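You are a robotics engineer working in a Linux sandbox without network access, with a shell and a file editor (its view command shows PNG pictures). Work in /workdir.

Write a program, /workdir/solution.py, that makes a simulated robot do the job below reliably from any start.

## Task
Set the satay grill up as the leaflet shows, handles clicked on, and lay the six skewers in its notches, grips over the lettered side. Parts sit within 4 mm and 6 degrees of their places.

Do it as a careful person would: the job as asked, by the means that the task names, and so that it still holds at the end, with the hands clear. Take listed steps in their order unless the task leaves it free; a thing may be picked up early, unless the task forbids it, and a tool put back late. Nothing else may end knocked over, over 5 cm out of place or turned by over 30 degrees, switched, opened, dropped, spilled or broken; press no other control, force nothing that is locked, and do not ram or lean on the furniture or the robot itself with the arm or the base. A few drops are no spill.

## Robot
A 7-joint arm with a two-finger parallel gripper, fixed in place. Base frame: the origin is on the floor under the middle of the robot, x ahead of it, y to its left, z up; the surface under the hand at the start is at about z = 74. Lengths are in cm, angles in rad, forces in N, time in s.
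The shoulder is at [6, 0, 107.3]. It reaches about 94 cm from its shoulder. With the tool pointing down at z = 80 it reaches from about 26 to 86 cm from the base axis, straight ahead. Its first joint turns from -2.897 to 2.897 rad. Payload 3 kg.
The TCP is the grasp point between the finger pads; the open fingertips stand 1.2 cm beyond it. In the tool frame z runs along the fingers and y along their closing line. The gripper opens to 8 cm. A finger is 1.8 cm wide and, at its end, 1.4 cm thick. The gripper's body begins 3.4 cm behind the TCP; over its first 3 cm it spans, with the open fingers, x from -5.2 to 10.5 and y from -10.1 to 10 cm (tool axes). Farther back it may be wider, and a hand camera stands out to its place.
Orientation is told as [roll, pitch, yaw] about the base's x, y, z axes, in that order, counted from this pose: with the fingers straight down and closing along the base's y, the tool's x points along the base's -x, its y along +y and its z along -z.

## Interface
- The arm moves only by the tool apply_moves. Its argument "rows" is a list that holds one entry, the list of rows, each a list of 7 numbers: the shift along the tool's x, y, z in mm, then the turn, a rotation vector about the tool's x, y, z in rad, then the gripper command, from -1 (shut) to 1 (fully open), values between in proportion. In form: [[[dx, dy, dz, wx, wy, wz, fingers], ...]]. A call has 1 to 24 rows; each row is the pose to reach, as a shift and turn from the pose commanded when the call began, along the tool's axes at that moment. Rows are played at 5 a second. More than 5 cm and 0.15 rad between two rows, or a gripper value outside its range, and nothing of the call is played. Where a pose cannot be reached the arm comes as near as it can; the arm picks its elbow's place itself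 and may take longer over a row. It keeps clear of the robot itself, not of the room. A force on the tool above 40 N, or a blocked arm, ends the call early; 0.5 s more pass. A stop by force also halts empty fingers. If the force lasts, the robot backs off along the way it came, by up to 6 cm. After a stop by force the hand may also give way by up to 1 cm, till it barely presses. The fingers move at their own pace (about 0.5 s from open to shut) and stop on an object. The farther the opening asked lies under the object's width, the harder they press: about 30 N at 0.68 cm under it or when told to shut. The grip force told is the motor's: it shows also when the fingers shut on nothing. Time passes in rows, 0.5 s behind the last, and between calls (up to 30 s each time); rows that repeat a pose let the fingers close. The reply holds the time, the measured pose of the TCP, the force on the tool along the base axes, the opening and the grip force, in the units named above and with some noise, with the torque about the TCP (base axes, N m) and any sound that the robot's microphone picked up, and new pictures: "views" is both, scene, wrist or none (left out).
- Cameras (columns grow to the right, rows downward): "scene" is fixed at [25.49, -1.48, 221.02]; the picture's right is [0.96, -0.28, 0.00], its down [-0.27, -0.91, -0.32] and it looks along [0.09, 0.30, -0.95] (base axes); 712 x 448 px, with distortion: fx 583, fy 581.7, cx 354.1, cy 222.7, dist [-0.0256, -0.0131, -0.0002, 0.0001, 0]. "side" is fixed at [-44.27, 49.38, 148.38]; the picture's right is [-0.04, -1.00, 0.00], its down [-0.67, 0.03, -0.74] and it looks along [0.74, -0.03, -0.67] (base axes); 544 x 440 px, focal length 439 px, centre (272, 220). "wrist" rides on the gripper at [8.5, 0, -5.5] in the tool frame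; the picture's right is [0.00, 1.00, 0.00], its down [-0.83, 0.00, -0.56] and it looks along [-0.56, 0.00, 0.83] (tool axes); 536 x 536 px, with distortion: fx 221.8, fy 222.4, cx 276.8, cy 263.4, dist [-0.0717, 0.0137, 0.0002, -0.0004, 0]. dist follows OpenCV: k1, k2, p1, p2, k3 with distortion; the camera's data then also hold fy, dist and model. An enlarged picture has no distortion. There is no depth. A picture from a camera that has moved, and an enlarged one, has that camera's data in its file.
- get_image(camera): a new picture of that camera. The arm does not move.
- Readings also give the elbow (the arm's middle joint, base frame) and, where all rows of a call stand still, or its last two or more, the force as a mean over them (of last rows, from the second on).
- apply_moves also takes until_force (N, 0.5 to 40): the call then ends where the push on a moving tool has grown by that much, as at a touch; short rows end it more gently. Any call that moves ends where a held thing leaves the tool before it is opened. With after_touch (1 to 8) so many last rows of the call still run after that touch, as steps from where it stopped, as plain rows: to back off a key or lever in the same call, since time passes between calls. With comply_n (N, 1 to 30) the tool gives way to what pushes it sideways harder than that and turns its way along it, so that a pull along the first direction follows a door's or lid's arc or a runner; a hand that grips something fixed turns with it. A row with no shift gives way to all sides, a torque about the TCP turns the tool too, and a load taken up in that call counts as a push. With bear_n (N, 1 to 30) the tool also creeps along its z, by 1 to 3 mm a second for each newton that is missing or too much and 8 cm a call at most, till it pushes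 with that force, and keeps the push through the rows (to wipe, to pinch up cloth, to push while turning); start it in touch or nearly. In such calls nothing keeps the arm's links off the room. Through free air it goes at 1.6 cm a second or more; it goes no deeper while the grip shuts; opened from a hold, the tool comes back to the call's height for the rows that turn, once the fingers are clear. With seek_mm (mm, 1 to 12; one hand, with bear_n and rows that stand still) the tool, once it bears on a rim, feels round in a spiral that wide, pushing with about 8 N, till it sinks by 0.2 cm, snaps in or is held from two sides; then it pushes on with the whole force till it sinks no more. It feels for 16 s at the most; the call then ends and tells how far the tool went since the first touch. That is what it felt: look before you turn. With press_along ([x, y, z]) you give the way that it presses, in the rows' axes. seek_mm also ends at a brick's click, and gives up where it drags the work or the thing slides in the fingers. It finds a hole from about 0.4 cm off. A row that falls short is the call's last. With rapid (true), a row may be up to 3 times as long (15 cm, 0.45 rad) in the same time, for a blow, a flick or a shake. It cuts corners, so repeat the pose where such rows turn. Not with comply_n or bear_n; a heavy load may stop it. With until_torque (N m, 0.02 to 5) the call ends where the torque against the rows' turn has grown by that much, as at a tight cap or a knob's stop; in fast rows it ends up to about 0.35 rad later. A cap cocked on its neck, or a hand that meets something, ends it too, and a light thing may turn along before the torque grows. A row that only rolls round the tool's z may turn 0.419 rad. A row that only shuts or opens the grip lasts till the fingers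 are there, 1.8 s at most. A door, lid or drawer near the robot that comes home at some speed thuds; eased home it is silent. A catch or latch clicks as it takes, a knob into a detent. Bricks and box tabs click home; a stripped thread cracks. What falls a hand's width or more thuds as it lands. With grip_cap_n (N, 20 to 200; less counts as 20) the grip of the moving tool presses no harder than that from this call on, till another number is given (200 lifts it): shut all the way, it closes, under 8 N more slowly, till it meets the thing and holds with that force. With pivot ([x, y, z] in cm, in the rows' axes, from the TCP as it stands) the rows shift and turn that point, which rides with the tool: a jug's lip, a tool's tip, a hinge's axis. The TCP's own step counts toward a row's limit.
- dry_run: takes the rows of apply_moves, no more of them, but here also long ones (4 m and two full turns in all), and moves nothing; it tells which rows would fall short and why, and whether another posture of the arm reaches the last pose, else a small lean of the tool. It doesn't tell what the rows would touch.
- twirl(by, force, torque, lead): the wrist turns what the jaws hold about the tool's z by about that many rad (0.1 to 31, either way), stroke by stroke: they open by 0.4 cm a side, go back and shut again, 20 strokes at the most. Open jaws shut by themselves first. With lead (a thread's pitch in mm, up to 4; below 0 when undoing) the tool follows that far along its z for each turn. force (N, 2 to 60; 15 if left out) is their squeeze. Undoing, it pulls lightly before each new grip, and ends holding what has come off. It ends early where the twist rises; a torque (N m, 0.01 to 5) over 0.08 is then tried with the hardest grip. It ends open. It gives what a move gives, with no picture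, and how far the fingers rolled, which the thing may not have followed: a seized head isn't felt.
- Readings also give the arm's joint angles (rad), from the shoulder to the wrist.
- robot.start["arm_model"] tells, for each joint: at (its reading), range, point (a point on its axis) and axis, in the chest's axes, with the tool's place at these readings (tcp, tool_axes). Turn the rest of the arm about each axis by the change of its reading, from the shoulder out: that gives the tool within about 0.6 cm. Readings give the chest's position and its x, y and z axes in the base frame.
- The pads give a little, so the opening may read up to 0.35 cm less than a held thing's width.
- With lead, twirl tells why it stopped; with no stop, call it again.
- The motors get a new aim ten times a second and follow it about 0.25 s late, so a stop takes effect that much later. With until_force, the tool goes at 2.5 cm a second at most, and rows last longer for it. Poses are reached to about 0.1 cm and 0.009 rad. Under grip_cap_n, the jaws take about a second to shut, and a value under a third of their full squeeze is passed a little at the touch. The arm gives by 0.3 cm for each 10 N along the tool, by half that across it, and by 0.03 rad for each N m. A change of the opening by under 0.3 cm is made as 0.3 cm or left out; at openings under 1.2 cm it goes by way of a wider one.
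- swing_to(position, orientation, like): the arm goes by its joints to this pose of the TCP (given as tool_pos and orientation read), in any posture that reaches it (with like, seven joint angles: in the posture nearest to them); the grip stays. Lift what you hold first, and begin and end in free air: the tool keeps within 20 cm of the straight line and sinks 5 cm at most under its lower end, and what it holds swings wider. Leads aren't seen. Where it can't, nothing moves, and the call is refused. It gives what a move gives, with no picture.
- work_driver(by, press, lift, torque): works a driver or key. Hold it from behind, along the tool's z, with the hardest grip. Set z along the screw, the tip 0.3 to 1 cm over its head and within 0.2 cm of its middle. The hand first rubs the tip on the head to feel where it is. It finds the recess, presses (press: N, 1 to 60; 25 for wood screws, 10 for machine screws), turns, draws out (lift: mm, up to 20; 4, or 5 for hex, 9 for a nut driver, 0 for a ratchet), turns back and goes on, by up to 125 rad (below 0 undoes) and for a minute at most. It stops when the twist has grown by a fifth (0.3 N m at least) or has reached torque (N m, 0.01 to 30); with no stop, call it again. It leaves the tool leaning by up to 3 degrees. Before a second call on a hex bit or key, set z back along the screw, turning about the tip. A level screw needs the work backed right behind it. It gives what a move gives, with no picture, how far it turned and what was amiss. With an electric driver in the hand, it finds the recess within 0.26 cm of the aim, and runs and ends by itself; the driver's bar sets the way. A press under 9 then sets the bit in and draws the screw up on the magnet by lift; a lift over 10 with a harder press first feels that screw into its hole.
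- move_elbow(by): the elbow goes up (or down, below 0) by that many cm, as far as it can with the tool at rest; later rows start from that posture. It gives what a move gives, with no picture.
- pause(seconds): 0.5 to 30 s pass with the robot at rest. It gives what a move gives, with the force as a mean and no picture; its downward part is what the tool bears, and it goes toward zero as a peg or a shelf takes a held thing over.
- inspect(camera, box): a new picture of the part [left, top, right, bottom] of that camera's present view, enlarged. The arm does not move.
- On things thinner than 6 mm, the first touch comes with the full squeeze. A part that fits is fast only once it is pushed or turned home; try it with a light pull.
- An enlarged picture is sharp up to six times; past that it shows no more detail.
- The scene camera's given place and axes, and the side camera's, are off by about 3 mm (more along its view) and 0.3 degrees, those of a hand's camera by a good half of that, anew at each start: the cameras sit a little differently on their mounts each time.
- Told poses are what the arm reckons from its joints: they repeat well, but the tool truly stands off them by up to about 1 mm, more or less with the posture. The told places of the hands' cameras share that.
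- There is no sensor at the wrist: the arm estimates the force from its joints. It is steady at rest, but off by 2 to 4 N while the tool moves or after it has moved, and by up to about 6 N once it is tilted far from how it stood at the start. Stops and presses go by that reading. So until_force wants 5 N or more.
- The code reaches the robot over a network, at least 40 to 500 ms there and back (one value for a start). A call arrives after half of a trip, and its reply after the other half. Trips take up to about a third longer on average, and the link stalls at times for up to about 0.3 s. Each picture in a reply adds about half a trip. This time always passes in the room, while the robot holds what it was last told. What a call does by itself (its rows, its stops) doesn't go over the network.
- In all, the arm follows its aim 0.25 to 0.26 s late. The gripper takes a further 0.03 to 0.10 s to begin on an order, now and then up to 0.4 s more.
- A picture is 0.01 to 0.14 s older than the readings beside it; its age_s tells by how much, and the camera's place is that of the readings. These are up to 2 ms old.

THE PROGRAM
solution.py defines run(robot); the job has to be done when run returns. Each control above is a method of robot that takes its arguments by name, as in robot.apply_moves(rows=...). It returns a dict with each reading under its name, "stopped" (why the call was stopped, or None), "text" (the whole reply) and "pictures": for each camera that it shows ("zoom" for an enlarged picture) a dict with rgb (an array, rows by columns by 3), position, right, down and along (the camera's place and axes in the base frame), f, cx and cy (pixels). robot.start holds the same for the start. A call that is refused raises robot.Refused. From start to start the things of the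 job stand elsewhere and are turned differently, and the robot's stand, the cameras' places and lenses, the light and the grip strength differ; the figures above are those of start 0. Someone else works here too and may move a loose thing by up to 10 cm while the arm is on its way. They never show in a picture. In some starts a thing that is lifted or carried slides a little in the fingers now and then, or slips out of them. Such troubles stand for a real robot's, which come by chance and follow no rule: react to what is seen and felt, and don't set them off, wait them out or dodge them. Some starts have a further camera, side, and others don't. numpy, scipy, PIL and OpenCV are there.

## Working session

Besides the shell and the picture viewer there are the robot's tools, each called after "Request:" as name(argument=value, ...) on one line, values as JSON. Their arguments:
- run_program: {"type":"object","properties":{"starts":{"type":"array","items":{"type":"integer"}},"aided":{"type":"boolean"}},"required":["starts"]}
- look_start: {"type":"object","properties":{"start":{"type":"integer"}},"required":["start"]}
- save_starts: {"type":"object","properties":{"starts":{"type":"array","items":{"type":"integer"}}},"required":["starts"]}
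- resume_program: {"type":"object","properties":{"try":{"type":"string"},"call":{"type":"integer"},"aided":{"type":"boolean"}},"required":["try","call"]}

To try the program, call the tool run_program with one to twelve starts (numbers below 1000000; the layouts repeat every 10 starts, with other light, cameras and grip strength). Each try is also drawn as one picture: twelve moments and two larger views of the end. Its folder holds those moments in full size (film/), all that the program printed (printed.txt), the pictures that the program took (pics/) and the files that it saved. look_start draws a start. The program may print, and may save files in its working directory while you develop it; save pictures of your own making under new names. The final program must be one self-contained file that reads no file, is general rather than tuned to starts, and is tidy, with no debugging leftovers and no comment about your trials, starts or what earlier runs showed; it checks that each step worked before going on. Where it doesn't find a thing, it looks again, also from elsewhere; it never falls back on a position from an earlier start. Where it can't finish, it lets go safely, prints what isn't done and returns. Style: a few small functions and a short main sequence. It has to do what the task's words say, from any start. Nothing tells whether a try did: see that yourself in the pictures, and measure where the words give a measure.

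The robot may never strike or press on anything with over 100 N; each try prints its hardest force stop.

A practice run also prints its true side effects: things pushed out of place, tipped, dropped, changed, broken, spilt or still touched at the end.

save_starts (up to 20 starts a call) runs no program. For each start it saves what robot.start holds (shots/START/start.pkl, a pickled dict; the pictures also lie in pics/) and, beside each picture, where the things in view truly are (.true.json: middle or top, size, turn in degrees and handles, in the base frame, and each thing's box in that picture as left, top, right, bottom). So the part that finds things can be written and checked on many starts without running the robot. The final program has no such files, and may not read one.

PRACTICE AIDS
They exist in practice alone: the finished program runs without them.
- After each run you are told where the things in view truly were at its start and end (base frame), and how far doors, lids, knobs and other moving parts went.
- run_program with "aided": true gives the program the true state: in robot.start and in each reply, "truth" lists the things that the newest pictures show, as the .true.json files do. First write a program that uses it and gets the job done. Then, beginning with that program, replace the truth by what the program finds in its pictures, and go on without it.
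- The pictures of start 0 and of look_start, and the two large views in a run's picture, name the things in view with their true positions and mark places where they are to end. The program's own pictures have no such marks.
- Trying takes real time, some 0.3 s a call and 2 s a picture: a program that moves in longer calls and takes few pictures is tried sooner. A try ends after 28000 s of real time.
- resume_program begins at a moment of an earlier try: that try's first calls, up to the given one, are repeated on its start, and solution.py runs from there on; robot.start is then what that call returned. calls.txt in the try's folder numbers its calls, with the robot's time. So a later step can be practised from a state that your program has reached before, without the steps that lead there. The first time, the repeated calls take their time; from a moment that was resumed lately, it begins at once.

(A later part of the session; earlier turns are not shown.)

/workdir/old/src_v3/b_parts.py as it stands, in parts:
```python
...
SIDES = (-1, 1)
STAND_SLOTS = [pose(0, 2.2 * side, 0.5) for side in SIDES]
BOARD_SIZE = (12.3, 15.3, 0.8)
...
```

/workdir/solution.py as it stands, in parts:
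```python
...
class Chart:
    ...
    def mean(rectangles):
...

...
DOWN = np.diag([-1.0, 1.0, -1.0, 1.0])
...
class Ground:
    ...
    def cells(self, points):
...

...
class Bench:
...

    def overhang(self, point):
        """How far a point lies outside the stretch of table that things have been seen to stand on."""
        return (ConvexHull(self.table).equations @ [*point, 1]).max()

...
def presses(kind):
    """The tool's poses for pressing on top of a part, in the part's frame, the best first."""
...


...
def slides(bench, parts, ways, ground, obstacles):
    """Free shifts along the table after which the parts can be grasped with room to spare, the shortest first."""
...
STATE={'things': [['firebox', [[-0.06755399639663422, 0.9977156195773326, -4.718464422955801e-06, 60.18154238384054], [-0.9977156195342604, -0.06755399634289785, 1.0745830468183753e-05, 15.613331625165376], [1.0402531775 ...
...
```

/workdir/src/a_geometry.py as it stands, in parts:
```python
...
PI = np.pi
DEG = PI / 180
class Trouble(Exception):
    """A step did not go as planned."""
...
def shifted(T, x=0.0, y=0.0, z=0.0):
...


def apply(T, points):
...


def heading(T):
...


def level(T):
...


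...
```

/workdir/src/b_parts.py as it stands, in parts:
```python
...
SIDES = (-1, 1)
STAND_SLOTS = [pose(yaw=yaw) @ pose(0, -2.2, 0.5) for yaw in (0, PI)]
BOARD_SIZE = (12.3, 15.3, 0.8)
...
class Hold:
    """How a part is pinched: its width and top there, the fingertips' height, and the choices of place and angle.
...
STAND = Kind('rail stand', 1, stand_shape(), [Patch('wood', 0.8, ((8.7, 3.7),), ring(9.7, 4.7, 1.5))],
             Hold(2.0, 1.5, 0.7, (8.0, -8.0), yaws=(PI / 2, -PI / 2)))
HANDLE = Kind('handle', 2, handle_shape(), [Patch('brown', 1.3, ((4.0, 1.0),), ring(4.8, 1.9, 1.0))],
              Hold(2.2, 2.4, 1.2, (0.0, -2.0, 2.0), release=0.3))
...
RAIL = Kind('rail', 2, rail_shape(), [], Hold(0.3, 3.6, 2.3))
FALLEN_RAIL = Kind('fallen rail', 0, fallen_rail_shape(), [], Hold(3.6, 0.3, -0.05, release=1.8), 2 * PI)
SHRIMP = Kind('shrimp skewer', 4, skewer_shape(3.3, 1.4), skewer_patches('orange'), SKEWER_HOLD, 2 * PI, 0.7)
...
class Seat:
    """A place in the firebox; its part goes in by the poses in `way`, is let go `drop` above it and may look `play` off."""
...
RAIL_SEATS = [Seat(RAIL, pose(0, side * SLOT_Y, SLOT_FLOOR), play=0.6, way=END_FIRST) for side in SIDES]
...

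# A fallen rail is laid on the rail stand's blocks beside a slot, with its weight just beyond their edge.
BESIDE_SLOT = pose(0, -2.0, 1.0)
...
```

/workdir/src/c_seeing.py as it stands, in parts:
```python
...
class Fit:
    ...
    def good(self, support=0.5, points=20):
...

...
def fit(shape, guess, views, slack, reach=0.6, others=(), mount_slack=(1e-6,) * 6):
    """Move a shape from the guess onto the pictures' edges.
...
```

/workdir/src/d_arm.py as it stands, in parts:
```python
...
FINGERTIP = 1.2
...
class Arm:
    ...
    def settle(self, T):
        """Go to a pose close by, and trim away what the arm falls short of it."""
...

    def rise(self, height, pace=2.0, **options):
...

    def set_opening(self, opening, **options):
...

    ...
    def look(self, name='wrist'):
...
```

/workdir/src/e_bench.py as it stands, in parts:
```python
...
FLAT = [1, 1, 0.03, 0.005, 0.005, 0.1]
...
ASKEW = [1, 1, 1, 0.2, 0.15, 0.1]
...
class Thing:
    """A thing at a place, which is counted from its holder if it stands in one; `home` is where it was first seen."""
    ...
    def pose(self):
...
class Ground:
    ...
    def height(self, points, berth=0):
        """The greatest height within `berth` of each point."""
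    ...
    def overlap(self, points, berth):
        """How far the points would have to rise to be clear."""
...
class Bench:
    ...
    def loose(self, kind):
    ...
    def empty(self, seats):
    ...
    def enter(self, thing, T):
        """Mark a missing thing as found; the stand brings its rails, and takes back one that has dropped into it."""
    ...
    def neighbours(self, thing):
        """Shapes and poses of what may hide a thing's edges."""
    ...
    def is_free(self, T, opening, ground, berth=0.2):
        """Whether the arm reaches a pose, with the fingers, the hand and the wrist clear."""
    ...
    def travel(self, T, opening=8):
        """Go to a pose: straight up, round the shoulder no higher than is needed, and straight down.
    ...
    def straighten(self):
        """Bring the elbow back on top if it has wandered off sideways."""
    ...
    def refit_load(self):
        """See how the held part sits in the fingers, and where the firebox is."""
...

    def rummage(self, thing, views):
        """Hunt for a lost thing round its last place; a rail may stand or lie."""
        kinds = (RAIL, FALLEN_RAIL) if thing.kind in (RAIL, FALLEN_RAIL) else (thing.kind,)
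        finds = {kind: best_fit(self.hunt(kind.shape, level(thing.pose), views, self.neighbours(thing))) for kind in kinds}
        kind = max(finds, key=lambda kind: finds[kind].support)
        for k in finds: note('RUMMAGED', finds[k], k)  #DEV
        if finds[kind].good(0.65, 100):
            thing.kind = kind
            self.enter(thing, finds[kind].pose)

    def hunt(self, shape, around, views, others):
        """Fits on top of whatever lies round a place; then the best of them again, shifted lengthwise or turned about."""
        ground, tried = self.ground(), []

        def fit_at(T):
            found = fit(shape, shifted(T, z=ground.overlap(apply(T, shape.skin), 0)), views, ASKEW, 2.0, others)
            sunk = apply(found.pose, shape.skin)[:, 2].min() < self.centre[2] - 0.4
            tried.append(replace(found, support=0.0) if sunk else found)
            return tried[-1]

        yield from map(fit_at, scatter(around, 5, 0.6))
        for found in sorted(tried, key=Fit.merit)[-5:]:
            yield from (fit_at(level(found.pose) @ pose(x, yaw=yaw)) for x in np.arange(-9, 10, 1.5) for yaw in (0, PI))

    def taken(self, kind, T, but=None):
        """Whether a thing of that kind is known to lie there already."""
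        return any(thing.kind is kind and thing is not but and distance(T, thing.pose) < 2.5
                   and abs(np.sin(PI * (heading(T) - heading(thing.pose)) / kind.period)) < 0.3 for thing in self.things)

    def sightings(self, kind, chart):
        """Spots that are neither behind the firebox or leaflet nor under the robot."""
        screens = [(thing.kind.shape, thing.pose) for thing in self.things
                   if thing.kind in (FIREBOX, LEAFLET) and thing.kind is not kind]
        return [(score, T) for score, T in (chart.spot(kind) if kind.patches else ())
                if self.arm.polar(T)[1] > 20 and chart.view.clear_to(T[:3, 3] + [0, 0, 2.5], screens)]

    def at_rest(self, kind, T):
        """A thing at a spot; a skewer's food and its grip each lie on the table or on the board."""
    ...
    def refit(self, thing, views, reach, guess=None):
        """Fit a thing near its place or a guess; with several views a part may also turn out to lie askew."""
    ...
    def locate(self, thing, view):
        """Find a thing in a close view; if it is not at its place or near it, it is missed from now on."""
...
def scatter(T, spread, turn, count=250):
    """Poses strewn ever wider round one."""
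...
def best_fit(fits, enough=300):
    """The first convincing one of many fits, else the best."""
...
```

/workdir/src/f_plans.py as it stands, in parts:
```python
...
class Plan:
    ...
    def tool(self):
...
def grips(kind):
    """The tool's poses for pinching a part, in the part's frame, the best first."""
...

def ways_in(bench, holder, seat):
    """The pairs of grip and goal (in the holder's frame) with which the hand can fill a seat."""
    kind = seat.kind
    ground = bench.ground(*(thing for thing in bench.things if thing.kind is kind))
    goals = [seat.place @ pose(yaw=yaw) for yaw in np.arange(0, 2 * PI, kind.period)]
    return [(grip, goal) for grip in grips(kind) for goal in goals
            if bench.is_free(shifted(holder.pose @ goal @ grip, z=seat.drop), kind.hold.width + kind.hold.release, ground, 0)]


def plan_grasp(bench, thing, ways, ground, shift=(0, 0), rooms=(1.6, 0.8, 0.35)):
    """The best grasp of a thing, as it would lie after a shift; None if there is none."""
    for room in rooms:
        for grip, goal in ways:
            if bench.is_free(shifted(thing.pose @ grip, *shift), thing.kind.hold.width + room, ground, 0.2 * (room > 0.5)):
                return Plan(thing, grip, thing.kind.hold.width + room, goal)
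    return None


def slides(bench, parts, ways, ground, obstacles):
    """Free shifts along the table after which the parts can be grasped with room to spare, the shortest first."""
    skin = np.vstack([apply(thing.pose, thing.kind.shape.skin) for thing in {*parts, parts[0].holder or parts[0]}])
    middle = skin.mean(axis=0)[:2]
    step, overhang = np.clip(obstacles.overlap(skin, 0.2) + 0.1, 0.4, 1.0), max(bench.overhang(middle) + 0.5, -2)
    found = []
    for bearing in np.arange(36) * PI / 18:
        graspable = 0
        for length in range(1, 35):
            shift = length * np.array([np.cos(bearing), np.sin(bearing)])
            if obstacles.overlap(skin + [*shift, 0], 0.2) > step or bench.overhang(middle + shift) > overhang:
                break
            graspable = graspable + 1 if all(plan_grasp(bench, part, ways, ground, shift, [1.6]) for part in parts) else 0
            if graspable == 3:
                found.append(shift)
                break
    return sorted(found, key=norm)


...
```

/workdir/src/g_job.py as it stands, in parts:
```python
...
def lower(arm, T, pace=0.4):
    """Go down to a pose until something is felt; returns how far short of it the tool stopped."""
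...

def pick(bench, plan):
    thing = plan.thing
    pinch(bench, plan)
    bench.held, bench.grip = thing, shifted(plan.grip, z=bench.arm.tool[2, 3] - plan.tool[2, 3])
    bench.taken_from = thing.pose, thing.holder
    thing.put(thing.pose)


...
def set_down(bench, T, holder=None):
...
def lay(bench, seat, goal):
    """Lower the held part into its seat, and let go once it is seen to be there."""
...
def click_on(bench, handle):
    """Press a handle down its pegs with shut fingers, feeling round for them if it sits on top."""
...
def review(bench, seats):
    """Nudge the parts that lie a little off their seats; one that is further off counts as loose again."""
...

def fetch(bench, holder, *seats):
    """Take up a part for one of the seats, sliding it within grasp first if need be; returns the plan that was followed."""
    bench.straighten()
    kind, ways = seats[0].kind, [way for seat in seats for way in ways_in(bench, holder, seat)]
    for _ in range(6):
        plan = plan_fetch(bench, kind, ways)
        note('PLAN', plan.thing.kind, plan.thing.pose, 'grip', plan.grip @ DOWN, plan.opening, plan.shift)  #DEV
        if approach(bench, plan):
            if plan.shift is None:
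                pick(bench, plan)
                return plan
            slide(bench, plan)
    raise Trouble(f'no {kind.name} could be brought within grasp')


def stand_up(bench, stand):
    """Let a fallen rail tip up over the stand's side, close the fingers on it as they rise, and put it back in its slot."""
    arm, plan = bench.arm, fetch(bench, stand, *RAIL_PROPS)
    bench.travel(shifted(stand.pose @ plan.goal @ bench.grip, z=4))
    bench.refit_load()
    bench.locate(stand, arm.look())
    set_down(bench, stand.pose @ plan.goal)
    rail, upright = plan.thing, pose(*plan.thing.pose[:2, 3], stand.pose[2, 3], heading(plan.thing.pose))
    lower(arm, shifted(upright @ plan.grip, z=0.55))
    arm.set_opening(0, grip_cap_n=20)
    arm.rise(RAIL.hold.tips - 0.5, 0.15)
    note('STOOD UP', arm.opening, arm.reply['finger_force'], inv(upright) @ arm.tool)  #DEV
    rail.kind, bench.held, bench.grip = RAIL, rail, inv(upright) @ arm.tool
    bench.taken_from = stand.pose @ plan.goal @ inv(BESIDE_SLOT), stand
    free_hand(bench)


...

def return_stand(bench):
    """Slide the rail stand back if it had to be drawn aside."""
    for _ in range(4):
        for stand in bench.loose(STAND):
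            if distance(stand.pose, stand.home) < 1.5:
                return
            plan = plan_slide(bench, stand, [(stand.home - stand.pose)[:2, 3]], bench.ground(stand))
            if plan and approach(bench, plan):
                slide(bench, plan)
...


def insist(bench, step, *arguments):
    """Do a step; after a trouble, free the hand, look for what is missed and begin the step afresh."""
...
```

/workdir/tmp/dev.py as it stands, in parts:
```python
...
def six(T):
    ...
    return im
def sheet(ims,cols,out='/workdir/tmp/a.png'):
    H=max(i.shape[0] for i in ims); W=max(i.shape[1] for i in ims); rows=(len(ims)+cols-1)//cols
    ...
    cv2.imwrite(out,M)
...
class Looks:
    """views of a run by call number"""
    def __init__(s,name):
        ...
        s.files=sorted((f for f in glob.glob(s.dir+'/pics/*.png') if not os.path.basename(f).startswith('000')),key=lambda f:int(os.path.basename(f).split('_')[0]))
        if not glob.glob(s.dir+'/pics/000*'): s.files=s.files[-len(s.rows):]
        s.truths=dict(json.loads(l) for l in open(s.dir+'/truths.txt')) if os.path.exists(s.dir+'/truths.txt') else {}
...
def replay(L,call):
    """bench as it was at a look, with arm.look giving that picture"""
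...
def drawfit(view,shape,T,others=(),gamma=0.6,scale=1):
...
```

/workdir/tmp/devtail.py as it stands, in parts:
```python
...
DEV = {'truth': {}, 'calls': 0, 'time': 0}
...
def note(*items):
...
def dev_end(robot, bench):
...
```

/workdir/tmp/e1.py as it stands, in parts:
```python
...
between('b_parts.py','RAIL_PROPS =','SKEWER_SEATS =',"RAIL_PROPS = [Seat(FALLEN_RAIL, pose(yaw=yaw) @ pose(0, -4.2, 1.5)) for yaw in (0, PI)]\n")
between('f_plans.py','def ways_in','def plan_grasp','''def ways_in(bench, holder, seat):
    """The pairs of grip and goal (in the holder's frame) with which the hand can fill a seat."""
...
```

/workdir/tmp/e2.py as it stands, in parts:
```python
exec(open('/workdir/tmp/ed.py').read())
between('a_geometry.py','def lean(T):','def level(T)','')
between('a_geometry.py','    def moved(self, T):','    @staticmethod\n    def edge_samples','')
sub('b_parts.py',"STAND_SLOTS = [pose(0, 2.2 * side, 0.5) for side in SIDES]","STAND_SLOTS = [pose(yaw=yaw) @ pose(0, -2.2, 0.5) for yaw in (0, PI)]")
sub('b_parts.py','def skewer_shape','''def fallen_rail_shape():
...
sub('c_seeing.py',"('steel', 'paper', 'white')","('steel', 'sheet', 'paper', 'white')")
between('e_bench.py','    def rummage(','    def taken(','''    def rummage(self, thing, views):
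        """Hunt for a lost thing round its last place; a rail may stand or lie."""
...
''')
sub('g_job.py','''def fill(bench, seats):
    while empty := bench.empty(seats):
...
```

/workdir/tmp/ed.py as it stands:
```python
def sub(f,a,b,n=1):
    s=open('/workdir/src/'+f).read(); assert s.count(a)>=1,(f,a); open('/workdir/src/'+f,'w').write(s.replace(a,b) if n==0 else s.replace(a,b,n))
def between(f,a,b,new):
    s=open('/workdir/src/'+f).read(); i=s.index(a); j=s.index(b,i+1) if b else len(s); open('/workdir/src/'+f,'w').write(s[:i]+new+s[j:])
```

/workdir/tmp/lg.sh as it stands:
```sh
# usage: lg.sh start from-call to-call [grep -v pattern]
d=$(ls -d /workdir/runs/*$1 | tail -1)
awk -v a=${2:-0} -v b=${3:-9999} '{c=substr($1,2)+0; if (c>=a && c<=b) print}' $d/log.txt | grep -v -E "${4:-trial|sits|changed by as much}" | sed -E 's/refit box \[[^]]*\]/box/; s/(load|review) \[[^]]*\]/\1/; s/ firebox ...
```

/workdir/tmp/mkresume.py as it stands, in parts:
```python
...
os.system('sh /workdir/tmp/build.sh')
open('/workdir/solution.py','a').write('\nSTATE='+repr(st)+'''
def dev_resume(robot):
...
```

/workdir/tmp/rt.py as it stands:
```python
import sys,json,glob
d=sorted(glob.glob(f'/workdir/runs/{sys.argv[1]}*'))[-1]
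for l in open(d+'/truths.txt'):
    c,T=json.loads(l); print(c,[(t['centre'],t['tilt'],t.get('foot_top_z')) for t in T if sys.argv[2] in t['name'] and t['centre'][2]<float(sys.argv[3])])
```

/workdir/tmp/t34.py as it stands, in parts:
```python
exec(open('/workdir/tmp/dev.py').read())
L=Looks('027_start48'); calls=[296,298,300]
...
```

```bash
cd /workdir; cat > tmp/e3.py <<'EOF'
exec(open('/workdir/tmp/ed.py').read())
between('e_bench.py','    def rummage(','    def sightings(','''    def rummage(self, thing, views):
        """Hunt for a lost thing round its last place; a rail may stand or lie."""
        kinds = (RAIL, FALLEN_RAIL) if thing.kind in (RAIL, FALLEN_RAIL) else (thing.kind,)
        finds = [(kind, best_fit(self.hunt(kind, level(thing.pose), views, self.neighbours(thing)))) for kind in kinds]
        kind, found = max(finds, key=lambda find: find[1].support)
        for k, f in finds: note('RUMMAGED', f, k)  #DEV
        if found.good(0.65, 100):
            thing.kind = kind
            resting = self.refit(thing, views, 1.0, self.at_rest(kind, found.pose))
            note('resting', resting, kind)  #DEV
            self.enter(thing, resting.pose if resting.support > found.support - 0.1 else found.pose)

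    def hunt(self, kind, around, views, others):
        """Fits on top of whatever lies round a place; then the best of them again, shifted lengthwise or turned about."""
        ground, shape, tried = self.ground(), kind.shape, []

        def fit_at(T):
            found = fit(shape, shifted(T, z=ground.overlap(apply(T, shape.skin), 0)), views, ASKEW, 2.0, others)
            sunk = apply(found.pose, shape.skin)[:, 2].min() < self.centre[2] - 0.4
            tried.append(replace(found, support=0.0) if sunk or self.taken(kind, found.pose) else found)
            return tried[-1]

        yield from map(fit_at, scatter(around, 5, 0.6))
        for found in sorted(tried, key=Fit.merit)[-5:]:
            yield from (fit_at(level(found.pose) @ pose(x, yaw=yaw)) for x in np.arange(-9, 10, 1.5) for yaw in (0, PI))

    def taken(self, kind, T, but=None):
        """Whether a thing of that kind is known to lie there already."""
        offsets = [inv(thing.pose) @ T for thing in self.things if thing.kind is kind and thing is not but]
        return any(abs(D[0, 3]) < kind.shape.corners[:, 0].max() and abs(D[1, 3]) < 2.2
                   and abs(np.sin(PI * heading(D) / kind.period)) < 0.3 for D in offsets)

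''')
EOF
python tmp/e3.py
cat > tmp/x3.py <<'EOF'
def run(robot):
    bench = dev_resume(robot)
    lost = Thing(RAIL, pose(49.2, 32.57, 84, -96.58 * DEG)); lost.home = lost.pose; bench.missing = [lost]
    try:
        insist(bench, fill, RAIL_SEATS)
        insist(bench, return_stand)
    except Trouble as t:
        note('STOPPED', t)
    dev_end(robot, bench)
EOF
python tmp/mkresume.py 027_start48 300 tmp/x3.py
```

```text
(no output)
```

Request:
resume_program(try="027_start48", call=300, aided=true)

```text
start 48: the program ran to its end; ended at 691 s after 123 calls; force stops 0; side effects: none; picture: runs/031_start48/film.png
truly, at the start (base frame, cm): grill firebox middle [60.0, 15.6, 79.1], turned -94.0 degrees; fire grate middle [58.0, 41.7, 76.2], turned 0.0 degrees; charcoal log middle [49.2, 54.1, 75.7], turned 0.0 degrees; charcoal log middle [55.0, 53.1, 75.7], turned -2.0 degrees; charcoal log middle [62.1, 55.5, 75.7], turned -3.0 degrees; charcoal log middle [73.2, 54.8, 75.7], turned -147.0 degrees; notched rail middle [41.4, 18.1, 76.3], turned -98.0 degrees; notched rail middle [45.8, 17.5, 76.3], turned -98.0 degrees; shrimp skewer middle [40.8, -17.7, 75.5], turned -1.0 degrees; vegetable skewer middle [61.2, -17.9, 75.6], turned -1.0 degrees; shrimp skewer middle [45.9, -17.7, 75.5], turned -1.0 degrees; shrimp skewer middle [51.0, -17.8, 75.5], turned -1.0 degrees; vegetable skewer middle [83.1, -12.5, 74.8], turned 163.0 degrees; shrimp skewer middle [56.1, -17.8, 75.5], turned -1.0 degrees; grill handle middle [57.9, 66.7, 75.2], turned 100.0 degrees; grill handle middle [40.5, 49.2, 75.2], turned 1.0 degrees
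truly, at the end (base frame, cm): grill firebox middle [60.0, 15.6, 79.1], turned -94.0 degrees; fire grate middle [60.0, 15.6, 80.4], turned -94.0 degrees; charcoal log middle [60.7, 24.9, 80.5], turned -93.0 degrees; charcoal log middle [59.4, 6.3, 80.5], turned -94.0 degrees; charcoal log middle [60.3, 19.3, 80.5], turned -94.0 degrees; charcoal log middle [59.8, 11.8, 80.5], turned 86.0 degrees; notched rail middle [53.7, 15.9, 84.0], turned -94.0 degrees; notched rail middle [66.4, 15.0, 84.0], turned -94.0 degrees; shrimp skewer middle [40.8, -17.7, 75.5], turned -1.0 degrees; vegetable skewer middle [61.2, -17.9, 75.6], turned -1.0 degrees; shrimp skewer middle [45.9, -17.7, 75.5], turned -1.0 degrees; shrimp skewer middle [51.0, -17.8, 75.5], turned -1.0 degrees; vegetable skewer middle [83.1, -12.5, 74.8], turned 163.0 degrees; shrimp skewer middle [56.1, -17.8, 75.5], turned -1.0 degrees; grill handle middle [58.9, -0.7, 81.7], turned 86.0 degrees; grill handle middle [61.2, 31.8, 81.7], turned -95.0 degrees
```

```bash
cd /workdir; W=170 sh tmp/lg.sh 031_start48 0 199 "trial|changed by|box s"; cat runs/031_start48/printed.txt
```

```text
[7] finds rail []
[7] RUMMAGED [47.69 33.38 74.55 -97.19 0.37 17.13] s=0.46 n=1300 err=[0.2 1.6 2.2 -0.2] tilt=90 rail
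[7] RUMMAGED [46.06 33.8 74.16 83.01 -0.09 -3.49] s=0.96 n=692 fallen rail
[7] resting [46.04 33.81 74.05 83.09 -0.01 -0.03] s=0.96 n=674 fallen rail
[7] PLAN fallen rail [46.04 33.81 74.05 83.09 -0.01 -0.03] grip [0. 0. 1.5 -135. 0. 0.] 0.000 [4.5 5.36]
[10] locate [46.08 33.8 74.06 83.05 0.01 0.04] s=0.96 n=193 fallen rail
[12] locate [46.17 33.81 74.06 83.05 0.1 0.14] s=0.89 n=162 fallen rail
[17] PLAN fallen rail [50.62 39.16 74.06 83.05 0.1 0.14] grip [0. 0. 1.15 0. 0. 0.] 5.200 None
[20] locate [50.23 38.84 74.06 82.38 0.09 0.14] s=0.95 n=240 fallen rail
[22] locate [50.24 38.93 74.06 82.45 0.04 0.14] s=0.92 n=230 fallen rail
[25] pinch fallen rail 0.028 3.560 25.800
[28] load s=0.98 n=153 fallen rail moved [-0.01 -0.02 -0.02 0.06 0.02 -0.01]
[28] box s=1.00 n=20 err=[0. 0.2 0.1 0.1]
[29] locate [40.32 36.46 74.13 82.7 -0.11 -0.09] s=0.92 n=76 rail stand
[39] reply at [44.57 35.98 76.38 -97.26 0.4 -179.71] off [-0.11 -0.04 -0.5 0.01 -0. 0.] F [-2.5, -1.7, 11.0]
[40] STOOD UP 0.530 20.200 [0.04 0. 3.81 179.92 0.23 -179.89]
[47] PLAN rail [42.5 36.18 74.64 82.7 -0.11 -0.09] grip [0. 0. 3.5 0. 0. 0.] 1.900 None
[50] locate [39.51 36.62 74.13 82.27 -0.1 -0.14] s=0.98 n=166 rail stand
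[50] locate [42.5 36.31 74.64 82.8 -0.09 -0.13] s=0.92 n=433 err=[-0.1 0. -1.1 -0.2] rail
[52] locate [39.54 36.66 74.12 82.3 -0.12 -0.23] s=0.95 n=148 rail stand
[52] locate [42.55 36.4 74.64 82.77 -0.12 -0.21] s=0.94 n=393 err=[-0.2 0. -1.1 -0.2] rail
[58] pinch rail -0.027 0.310 26.200
[61] load s=0.83 n=230 err=[-0.2 0. -1.1 0.6] rail moved [-0.01 0.01 0. 0.31 -0.01 0.]
[61] box s=0.69 n=77 err=[0.1 0. 0.1 0.3]
[63] load s=0.80 n=232 err=[-0.2 0. -1.1 0.1] rail moved [0. 0.01 0. 0. 0. 0.]
[63] box s=0.74 n=77 err=[0.2 0. 0.1 0.3]
[75] load s=0.96 n=229 err=[0. -0.1 0.1 0.2] tilt=2 rail moved [-0.14 -0.01 1.19 -0.13 1.09 0.12]
[75] box s=0.95 n=44 err=[0.2 0. 0.1 0.3]
[75] lowered 0.122
[75] sits [-0.07 0.04 1.31] [0.24 1.77 -0.14]
[78] load s=0.96 n=231 err=[0. 0. 0.1 0.4] rail moved [-0.02 -0.01 0. 0.03 -0.01 0.01]
[78] box s=0.87 n=58 err=[0.2 0. 0.1 0.3]
[89] load s=0.96 n=231 err=[0. -0.1 0.2 0.3] rail moved [0.01 0. 0. -0.07 0.01 -0.01]
[89] box s=1.00 n=39 err=[0.2 0. 0.1 0.3]
[89] lowered 0.827
[92] load s=0.96 n=231 err=[0. 0. 0.2 0.2] rail moved [0. 0.02 0. -0.01 0.01 -0.01]
[92] box s=0.83 n=60 err=[0.2 0. 0.1 0.3]
[103] load s=0.96 n=231 err=[-0.1 -0.1 0.2 0.2] tilt=1 rail moved [0.01 -0.01 0. -0.02 0.01 0.]
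[103] box s=0.95 n=38 err=[0.2 0. 0.1 0.3]
[103] lowered 0.642
[103] sits [0.08 -0.08 0.65] [0.22 -0.1 -0.09]
[108] box s=0.97 n=137 err=[0. 0. 0.1 0.2]
[108] review s=0.96 n=393 err=[0.1 0.1 0.1 0.2] rail off [-0.13 -0.07 0. -0.04 0.01 0.05]
[108] review s=0.70 n=399 err=[0. -0.2 0.1 0.8] rail off [-0.12 0.05 0. 0.54 0.01 -0.05]
[108] sits [-0.13 -0.07 0.] [0.05 0.01 -0.04]
[108] sits [-0.12 0.05 -0.] [-0.05 0.01 0.54]
[111] locate [39.53 36.65 74.13 82.25 0. -0.16] s=0.92 n=177 rail stand
[113] locate [39.54 36.63 74.12 82.22 -0.01 -0.01] s=0.90 n=128 rail stand
[116] pinch rail stand -0.112 1.960 26.100
[120] END worst 43.54 vege-7 [37.7 3.4 -9.5] a93 t0; shri-11 [42.4 -1.7 -9.5] a93 t0; shri-2 [33.4 -1.7 -9.5] a93 t0; vege7 [24.2 3.4 -9.5] a93 t0; shri2 [28.9 -1.7 -9.5]
```

```bash
cd /workdir; cat > tmp/e4.py <<'EOF'
exec(open('/workdir/tmp/ed.py').read())
sub('b_parts.py',"STAND_SLOTS = [pose(yaw=yaw) @ pose(0, -2.2, 0.5) for yaw in (0, PI)]","STAND_SLOTS = [pose(0, 2.2 * side, 0.5) for side in SIDES]")
between('b_parts.py','# A fallen rail is laid',None,'''# A fallen rail is laid across the rail stand's blocks, with its weight just beyond their edge.
RAIL_PROPS = [Seat(FALLEN_RAIL, pose(yaw=yaw) @ pose(0, -4.2, 1.5)) for yaw in (0, PI)]
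''')
between('f_plans.py','def ways_in','def plan_grasp','''def ways_in(bench, holder, seats):
    """The pairs of grip and goal (in the holder's frame) with which the hand can fill one of the seats."""
    kind, drop = seats[0].kind, seats[0].drop
    ground = bench.ground(*(thing for thing in bench.things if thing.kind is kind))
    goals = [seat.place @ pose(yaw=yaw) for seat in seats for yaw in np.arange(0, 2 * PI, kind.period)]
    ways = [(grip, goal) for grip in grips(kind) for goal in goals
            if bench.is_free(shifted(holder.pose @ goal @ grip, z=drop), kind.hold.width + kind.hold.release, ground, 0)]
    if not ways:
        raise Trouble(f'the place for a {kind.name} is out of reach')
    return ways


''')
sub('g_job.py','''def fetch(bench, holder, *seats):
    """Take up a part for one of the seats, sliding it within grasp first if need be; returns the plan that was followed."""
    bench.straighten()
    kind, ways = seats[0].kind, [way for seat in seats for way in ways_in(bench, holder, seat)]
''','''def fetch(bench, kind, ways):
    """Take up a part in one of these ways, sliding it within grasp first if need be; returns its goal."""
    bench.straighten()
''')
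sub('g_job.py','''                pick(bench, plan)
                return plan
''','''                pick(bench, plan)
                return plan.goal
''')
between('g_job.py','def stand_up','def return_stand','''def fetch_fallen_rail(bench, stand, grip, goal):
    """Let a fallen rail tip up over the stand's side and close the fingers on it as they rise; returns its goal."""
    arm, prop = bench.arm, fetch(bench, FALLEN_RAIL, ways_in(bench, stand, RAIL_PROPS))
    rail = bench.held
    bench.travel(shifted(stand.pose @ prop @ bench.grip, z=4))
    bench.refit_load()
    bench.locate(stand, arm.look())
    set_down(bench, stand.pose @ prop)
    lower(arm, shifted(arm.tool, z=stand.pose[2, 3] + 0.5 + FINGERTIP - arm.tool[2, 3]))
    arm.set_opening(0, grip_cap_n=20)
    arm.rise(3, 0.15)
    lower(arm, shifted(arm.tool, z=-1.5), 0.2)
    rail.kind, bench.held, bench.grip = RAIL, rail, shifted(grip, z=arm.tool[2, 3] - stand.pose[2, 3] - grip[2, 3])
    bench.taken_from = arm.tool @ inv(bench.grip), None
    note('STOOD UP', arm.opening, arm.reply['finger_force'], bench.grip)  #DEV
    if not arm.grips(RAIL.hold.width):
        raise Trouble('the fallen rail did not come upright')
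    return goal


def fill(bench, seats):
    while empty := bench.empty(seats):
        seat, ways = empty[0], ways_in(bench, bench.box, empty[:1])
        if not bench.loose(seat.kind) and bench.loose(FALLEN_RAIL) and bench.loose(STAND):
            goal = fetch_fallen_rail(bench, *bench.loose(STAND), *ways[0])
        else:
            goal = fetch(bench, seat.kind, ways)
        part = bench.held
        lay(bench, seat, goal)
        if part.kind is HANDLE:
            click_on(bench, part)
        else:
            review(bench, seats)


''')
EOF
python tmp/e4.py
cat > tmp/x3.py <<'EOF'
def run(robot):
    bench = dev_resume(robot)
    try:
        insist(bench, fill, RAIL_SEATS)
        insist(bench, return_stand)
    except Trouble as t:
        note('STOPPED', t)
    dev_end(robot, bench)
EOF
sed -n '305,320p' runs/031_start48/calls.txt; python tmp/mkresume.py 031_start48 20 tmp/x3.py
```

```text
305 505.7 s apply_moves
306 505.9 s get_image
307 510.3 s apply_moves
308 510.5 s get_image
309 546.2 s apply_moves
310 549.5 s apply_moves
311 549.7 s get_image
312 551.3 s apply_moves
313 551.5 s get_image
314 552.8 s apply_moves
315 555.2 s apply_moves
316 556.1 s apply_moves
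317 559.7 s apply_moves
318 560.8 s apply_moves
319 561.8 s apply_moves
320 567.0 s apply_moves
```

Request:
resume_program(try="031_start48", call=321, aided=true)

```text
start 48: the program ran to its end; ended at 646 s after 31 calls; force stops 0; side effects: none; picture: runs/032_start48/film.png
truly, at the start (base frame, cm): grill firebox middle [60.0, 15.6, 79.1], turned -94.0 degrees; fire grate middle [58.0, 41.7, 76.2], turned 0.0 degrees; charcoal log middle [49.2, 54.1, 75.7], turned 0.0 degrees; charcoal log middle [55.0, 53.1, 75.7], turned -2.0 degrees; charcoal log middle [62.1, 55.5, 75.7], turned -3.0 degrees; charcoal log middle [73.2, 54.8, 75.7], turned -147.0 degrees; notched rail middle [41.4, 18.1, 76.3], turned -98.0 degrees; notched rail middle [45.8, 17.5, 76.3], turned -98.0 degrees; shrimp skewer middle [40.8, -17.7, 75.5], turned -1.0 degrees; vegetable skewer middle [61.2, -17.9, 75.6], turned -1.0 degrees; shrimp skewer middle [45.9, -17.7, 75.5], turned -1.0 degrees; shrimp skewer middle [51.0, -17.8, 75.5], turned -1.0 degrees; vegetable skewer middle [83.1, -12.5, 74.8], turned 163.0 degrees; shrimp skewer middle [56.1, -17.8, 75.5], turned -1.0 degrees; grill handle middle [57.9, 66.7, 75.2], turned 100.0 degrees; grill handle middle [40.5, 49.2, 75.2], turned 1.0 degrees
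truly, at the end (base frame, cm): grill firebox middle [60.0, 15.6, 79.1], turned -94.0 degrees; fire grate middle [60.0, 15.6, 80.4], turned -94.0 degrees; charcoal log middle [60.7, 24.9, 80.5], turned -93.0 degrees; charcoal log middle [59.4, 6.3, 80.5], turned -94.0 degrees; charcoal log middle [60.3, 19.3, 80.5], turned -94.0 degrees; charcoal log middle [59.8, 11.8, 80.5], turned 86.0 degrees; notched rail middle [53.7, 15.9, 84.0], turned -94.0 degrees; notched rail middle [45.7, 35.6, 74.1], turned -98.0 degrees; shrimp skewer middle [40.8, -17.7, 75.5], turned -1.0 degrees; vegetable skewer middle [61.2, -17.9, 75.6], turned -1.0 degrees; shrimp skewer middle [45.9, -17.7, 75.5], turned -1.0 degrees; shrimp skewer middle [51.0, -17.8, 75.5], turned -1.0 degrees; vegetable skewer middle [83.1, -12.5, 74.8], turned 163.0 degrees; shrimp skewer middle [56.1, -17.8, 75.5], turned -1.0 degrees; grill handle middle [58.9, -0.7, 81.7], turned 86.0 degrees; grill handle middle [61.2, 31.8, 81.7], turned -95.0 degrees
Trying again: the fallen rail did not come upright
Trying again: no fallen rail can be reached
Trying again: no fallen rail can be reached
Trying again: no fallen rail can be reached
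Trying again: no fallen rail can be reached
Trying again: no fallen rail can be reached
Trying again: no fallen rail can be reached
```

```bash
cd /workdir; W=170 sh tmp/lg.sh 032_start48 0 199 "trial|changed by|box s"; cat runs/032_start48/printed.txt
```

```text
[0] PLAN fallen rail [50.62 39.16 74.06 83.05 0.1 0.14] grip [0. 0. 1.15 0. 0. 0.] 5.200 None
[1] locate [50.27 38.9 74.07 82.35 0.06 0.14] s=0.96 n=240 fallen rail
[3] locate [50.24 38.89 74.06 82.46 0.04 0.15] s=0.93 n=229 fallen rail
[6] pinch fallen rail 0.056 3.560 25.700
[9] load s=0.98 n=149 fallen rail moved [0.1 -0.03 0.01 0.06 -0.04 0.02]
[9] box s=1.00 n=20 err=[0. 0.2 0.1 0.1]
[10] locate [40.31 36.46 74.13 82.64 -0.11 -0.09] s=0.92 n=75 rail stand
[20] STOOD UP 0.000 10.200 [0. 0. 3.22 180. 0. 180.]
[20] TROUBLE the fallen rail did not come upright
[28] finds rail []
[28] RUMMAGED [34.87 29.57 74.53 -98.14 1.06 -15.5] s=0.38 n=1244 err=[7.5 -9.9 2.2 -0.1] tilt=90 rail
[28] RUMMAGED [45.66 35.6 74.12 82. -0.05 -0.44] s=0.98 n=525 fallen rail
[28] resting [45.66 35.6 74.05 82.01 -0.05 -0.01] s=0.98 n=521 fallen rail
[28] TROUBLE no fallen rail can be reached
[28] TROUBLE no fallen rail can be reached
[28] TROUBLE no fallen rail can be reached
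[28] TROUBLE no fallen rail can be reached
[28] TROUBLE no fallen rail can be reached
[28] TROUBLE no fallen rail can be reached
[28] TROUBLE no fallen rail can be reached
[28] STOPPED no fallen rail can be reached
[28] END worst 43.54 rail0 [0.1 -12.6 0.] a0 t0; vege-7 [37.7 3.4 -9.5] a93 t0; shri-11 [42.4 -1.7 -9.5] a93 t0; shri-2 [33.4 -1.7 -9.5] a93 t0; vege7 [24.2 3.4 -9.5] a93
Trying again: the fallen rail did not come upright
Trying again: no fallen rail can be reached
Trying again: no fallen rail can be reached
Trying again: no fallen rail can be reached
Trying again: no fallen rail can be reached
Trying again: no fallen rail can be reached
Trying again: no fallen rail can be reached
```

```bash
cd /workdir; cat > tmp/t35.py <<'EOF'
exec(open('/workdir/tmp/dev.py').read())
L=Looks('032_start48'); b,v=replay(L,L.calls[-1])
st=open('/workdir/solution.py').read(); STATE=eval(st.split('\nSTATE=')[1].split('\n')[0]); b.table=STATE['table']
rail=Thing(FALLEN_RAIL,pose(45.66,35.6,74.05,82.01*DEG)); b.things.append(rail); stand=b.loose(STAND)[0]
ways=ways_in(b,stand,RAIL_PROPS); print(len(ways)); g=b.ground(rail)
skin=apply(rail.pose,rail.kind.shape.skin); print('overlap',g.overlap(skin,0.2),g.overlap(skin,0),'overhang',b.overhang(skin.mean(0)[:2]))
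sh=slides(b,[rail],ways,g,g); print(np.array(sh))
holds=[grip for grip in presses(FALLEN_RAIL) if b.is_free(rail.pose@grip,0,g)]; print(len(holds),[six(h@DOWN)[3:5] for h in holds[:12]])
im=cv2.applyColorMap(np.clip((g.tops[0].T[::-1]-74)*25,0,255).astype(np.uint8),cv2.COLORMAP_JET)
for p in g.cells(skin): im[799-p[1],p[0]]=255
cv2.imwrite('/workdir/tmp/a.png',cv2.resize(im[150:550,200:600],None,fx=2,fy=2))
EOF
python tmp/t35.py
```

```text
2
overlap 1.606623840332034 1.606257629394534 overhang -9.066129897216207
[]
38 [array([-90.,   0.]), array([45., 15.]), array([90., 15.]), array([105.,  15.]), array([120.,  15.]), array([-135.,   15.]), array([-120.,   15.]), array([-105.,   15.]), array([-90.,  15.]), array([-75.,  15.]), array([105., -15.]), array([-135.,  -15.])]
```

View /workdir/tmp/a.png

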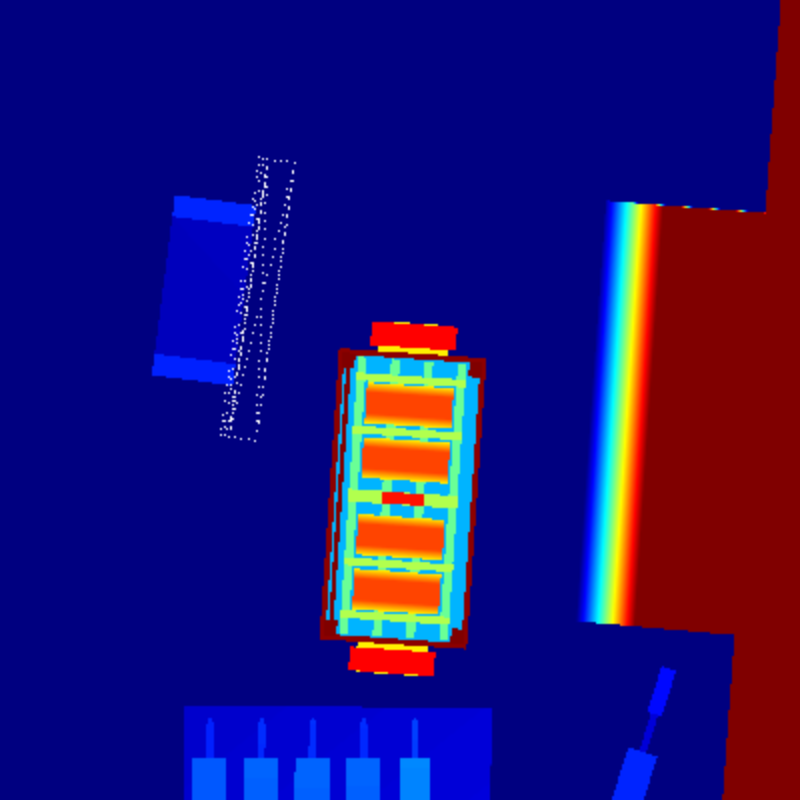

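```bash
cd /workdir; cat > tmp/t36.py <<'EOF'
exec(open('/workdir/tmp/dev.py').read())
ims=[]
for run,calls in (('028_start48',(24,27,29,32,34)),('029_start48',(3,5,7,15)),('032_start48',(10,28))):
  L=Looks(run)
  for c in calls:
    b,v=replay(L,c); stand=b.loose(STAND)[0]
    f=fit(STAND.shape,stand.pose,[v],FLAT,1.0,[]); note(run,f,inv(pose(40.31,36.46,74.13,82.64*DEG))@f.pose,[t['centre'] for t in DEV['truth'] if 'rail' in t['name'] and t['centre'][2]<83])
    if (run[:3],c) in (('028',29),('028',34),('032',28)): ims.append(drawfit(v,STAND.shape,f.pose)[:460])
sheet(ims,3)
EOF
python tmp/t36.py
```

```text
[24 0s] 028_start48 [40.31 36.47 74.13 82.66 -0.11 -0.1] s=0.45 n=158 [0. 0. 0. 0.02 -0.11 -0.1] [[44.5, 35.9, 80.0]]
[27 0s] 028_start48 [40.34 36.48 74.14 82.39 -0.2 -0.11] s=0.45 n=145 [0.02 -0.03 0.01 -0.25 -0.2 -0.11] [[44.5, 35.9, 75.8]]
[29 0s] 028_start48 [39.96 36.55 74.13 79.91 -0.38 -0.24] s=0.53 n=138 [0.04 0.36 0. -2.73 -0.38 -0.24] [[45.4, 35.7, 75.0]]
[32 0s] 028_start48 [39.95 36.53 74.13 81.53 -0.21 -0.23] s=0.85 n=131 [0.02 0.37 0. -1.11 -0.21 -0.23] [[45.7, 35.7, 74.1]]
[34 0s] 028_start48 [39.95 36.51 74.13 81.33 -0.22 -0.13] s=0.92 n=137 [0. 0.37 0. -1.31 -0.22 -0.13] [[45.7, 35.7, 74.1]]
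[3 0s] 029_start48 [39.99 36.54 74.15 81.1 -0.3 -0.15] s=0.44 n=136 [0.04 0.32 0.02 -1.54 -0.3 -0.15] [[45.3, 35.7, 75.0]]
[5 0s] 029_start48 [39.95 36.57 74.13 80.98 -0.15 -0.15] s=0.34 n=115 [0.07 0.37 0. -1.66 -0.15 -0.15] [[45.3, 35.7, 75.0]]
[7 0s] 029_start48 [39.81 36.59 74.11 81.68 -0.07 -0.25] s=0.83 n=98 [0.06 0.51 -0.02 -0.96 -0.07 -0.25] [[45.7, 35.7, 74.1]]
[15 0s] 029_start48 [39.86 36.55 74.13 81.58 -0.21 -0.14] s=0.91 n=142 [0.03 0.45 0. -1.06 -0.21 -0.14] [[45.7, 35.7, 74.1]]
[10 0s] 032_start48 [39.93 36.59 74.13 81.51 -0.09 -0.09] s=1.00 n=88 [0.08 0.39 0. -1.13 -0.09 -0.09] [[44.5, 36.0, 80.0]]
[28 0s] 032_start48 [40.27 36.31 74.13 82.51 -0.11 -0.09] s=0.36 n=180 [-0.16 0.02 0. -0.13 -0.11 -0.09] [[45.7, 35.6, 74.1]]
```

View /workdir/tmp/a.png

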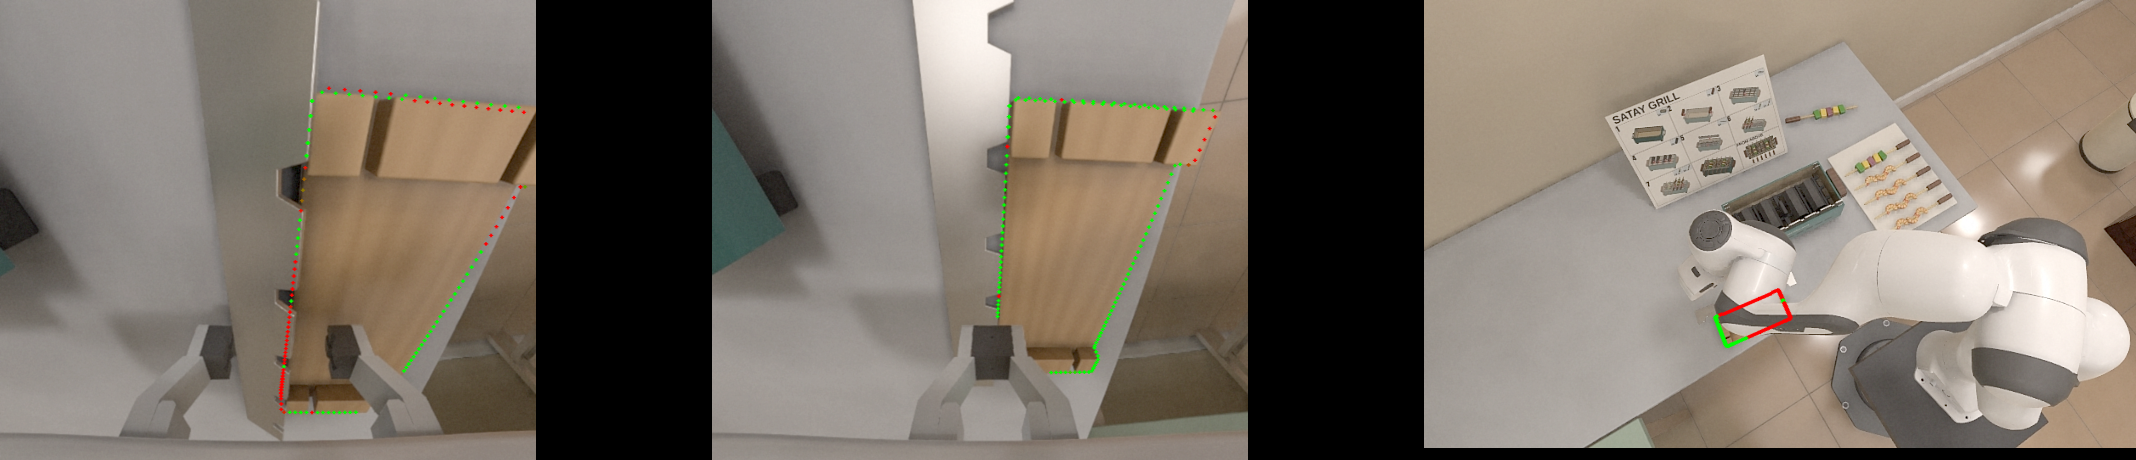

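```bash
cd /workdir; sed -i "s/s.files=s.files\[-len(s.rows):\]/s.files=[f for f in s.files if os.path.basename(f).split('_')[0]!=os.path.basename(s.files[0]).split('_')[0]]/" tmp/dev.py
cat > tmp/e5.py <<'EOF'
exec(open('/workdir/tmp/ed.py').read())
between('b_parts.py','# A fallen rail is laid',None,'''# A fallen rail is laid aslant on the edge of the rail stand's blocks, where it comes to lean with its teeth up.
RAIL_PROPS = [Seat(FALLEN_RAIL, pose(yaw=yaw) @ pose(0, -4, 1.5, roll=20 * DEG) @ pose(0, -0.45)) for yaw in (0, PI)]
''')
sub('b_parts.py','Hold(3.6, 0.3, -0.05, release=1.8)','Hold(3.6, 0.3, -0.05, release=0.7)')
sub('g_job.py','''    set_down(bench, stand.pose @ prop)
    lower(arm, shifted(arm.tool, z=stand.pose[2, 3] + 0.5 + FINGERTIP - arm.tool[2, 3]))
''','''    arm.settle(shifted(stand.pose @ prop @ bench.grip, z=2))
    lower(arm, stand.pose @ prop @ bench.grip, 0.2)
    arm.set_opening(FALLEN_RAIL.hold.width + FALLEN_RAIL.hold.release)
    arm.look()  #DEV
    lower(arm, shifted(level(stand.pose @ prop), z=-0.75) @ bench.grip)
    arm.look()  #DEV
''')
sub('g_job.py','Let a fallen rail tip up over the stand\'s side and close','Lean a fallen rail on the stand and close')
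between('f_plans.py','    step, overhang = ','    found = []','''    skin = skin[obstacles.height(skin, 0.2) < skin[:, 2] + 1]
    step, overhang = max(obstacles.overlap(skin, 0.2) + 0.1, 0.4), max(bench.overhang(middle) + 0.5, -2)
''')
EOF
python tmp/e5.py; python tmp/t35.py | head -8; python tmp/mkresume.py 031_start48 20 tmp/x3.py
```

```text
1
overlap 1.606623840332034 1.606257629394534 overhang -9.066129897216207
[]
38 [array([-90.,   0.]), array([45., 15.]), array([90., 15.]), array([105.,  15.]), array([120.,  15.]), array([-135.,   15.]), array([-120.,   15.]), array([-105.,   15.]), array([-90.,  15.]), array([-75.,  15.]), array([105., -15.]), array([-135.,  -15.])]
```

Request:
resume_program(try="031_start48", call=321, aided=true)

```text
start 48: the program ran to its end; ended at 571 s after 3 calls; force stops 0; side effects: none; picture: runs/033_start48/film.png
truly, at the start (base frame, cm): grill firebox middle [60.0, 15.6, 79.1], turned -94.0 degrees; fire grate middle [58.0, 41.7, 76.2], turned 0.0 degrees; charcoal log middle [49.2, 54.1, 75.7], turned 0.0 degrees; charcoal log middle [55.0, 53.1, 75.7], turned -2.0 degrees; charcoal log middle [62.1, 55.5, 75.7], turned -3.0 degrees; charcoal log middle [73.2, 54.8, 75.7], turned -147.0 degrees; notched rail middle [41.4, 18.1, 76.3], turned -98.0 degrees; notched rail middle [45.8, 17.5, 76.3], turned -98.0 degrees; shrimp skewer middle [40.8, -17.7, 75.5], turned -1.0 degrees; vegetable skewer middle [61.2, -17.9, 75.6], turned -1.0 degrees; shrimp skewer middle [45.9, -17.7, 75.5], turned -1.0 degrees; shrimp skewer middle [51.0, -17.8, 75.5], turned -1.0 degrees; vegetable skewer middle [83.1, -12.5, 74.8], turned 163.0 degrees; shrimp skewer middle [56.1, -17.8, 75.5], turned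 -1.0 degrees; grill handle middle [57.9, 66.7, 75.2], turned 100.0 degrees; grill handle middle [40.5, 49.2, 75.2], turned 1.0 degrees
truly, at the end (base frame, cm): grill firebox middle [60.0, 15.6, 79.1], turned -94.0 degrees; fire grate middle [60.0, 15.6, 80.4], turned -94.0 degrees; charcoal log middle [60.7, 24.9, 80.5], turned -93.0 degrees; charcoal log middle [59.4, 6.3, 80.5], turned -94.0 degrees; charcoal log middle [60.3, 19.3, 80.5], turned -94.0 degrees; charcoal log middle [59.8, 11.8, 80.5], turned 86.0 degrees; notched rail middle [53.7, 15.9, 84.0], turned -94.0 degrees; notched rail middle [50.2, 38.9, 74.1], turned -98.0 degrees; shrimp skewer middle [40.8, -17.7, 75.5], turned -1.0 degrees; vegetable skewer middle [61.2, -17.9, 75.6], turned -1.0 degrees; shrimp skewer middle [45.9, -17.7, 75.5], turned -1.0 degrees; shrimp skewer middle [51.0, -17.8, 75.5], turned -1.0 degrees; vegetable skewer middle [83.1, -12.5, 74.8], turned 163.0 degrees; shrimp skewer middle [56.1, -17.8, 75.5], turned -1.0 degrees; grill handle middle [58.9, -0.7, 81.7], turned 86.0 degrees; grill handle middle [61.2, 31.8, 81.7], turned -95.0 degrees
Trying again: no fallen rail can be reached
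Trying again: no fallen rail can be reached
Trying again: no fallen rail can be reached
Trying again: no fallen rail can be reached
Trying again: no fallen rail can be reached
Trying again: no fallen rail can be reached
Trying again: no fallen rail can be reached
```

```bash
cd /workdir; W=170 sh tmp/lg.sh 033_start48 0 199 "trial|changed by|box s"; cat runs/033_start48/printed.txt; python tmp/rt.py 033 rail 83 | head -8
```

```text
[0] TROUBLE no fallen rail can be reached
[0] TROUBLE no fallen rail can be reached
[0] TROUBLE no fallen rail can be reached
[0] TROUBLE no fallen rail can be reached
[0] TROUBLE no fallen rail can be reached
[0] TROUBLE no fallen rail can be reached
[0] TROUBLE no fallen rail can be reached
[0] TROUBLE no fallen rail can be reached
[0] STOPPED no fallen rail can be reached
[0] END worst 43.54 rail0 [0.1 -12.6 0.] a0 t0; vege-7 [37.7 3.4 -9.5] a93 t0; shri-11 [42.4 -1.7 -9.5] a93 t0; shri-2 [33.4 -1.7 -9.5] a93 t0; vege7 [24.2 3.4 -9.5] a93 
Trying again: no fallen rail can be reached
Trying again: no fallen rail can be reached
Trying again: no fallen rail can be reached
Trying again: no fallen rail can be reached
Trying again: no fallen rail can be reached
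Trying again: no fallen rail can be reached
Trying again: no fallen rail can be reachedTraceback (most recent call last):
  File "/workdir/tmp/rt.py", line 3, in <module>
    for l in open(d+'/truths.txt'):
             ~~~~^^^^^^^^^^^^^^^^^
FileNotFoundError: [Errno 2] No such file or directory: '/workdir/runs/033_start48/truths.txt'
```

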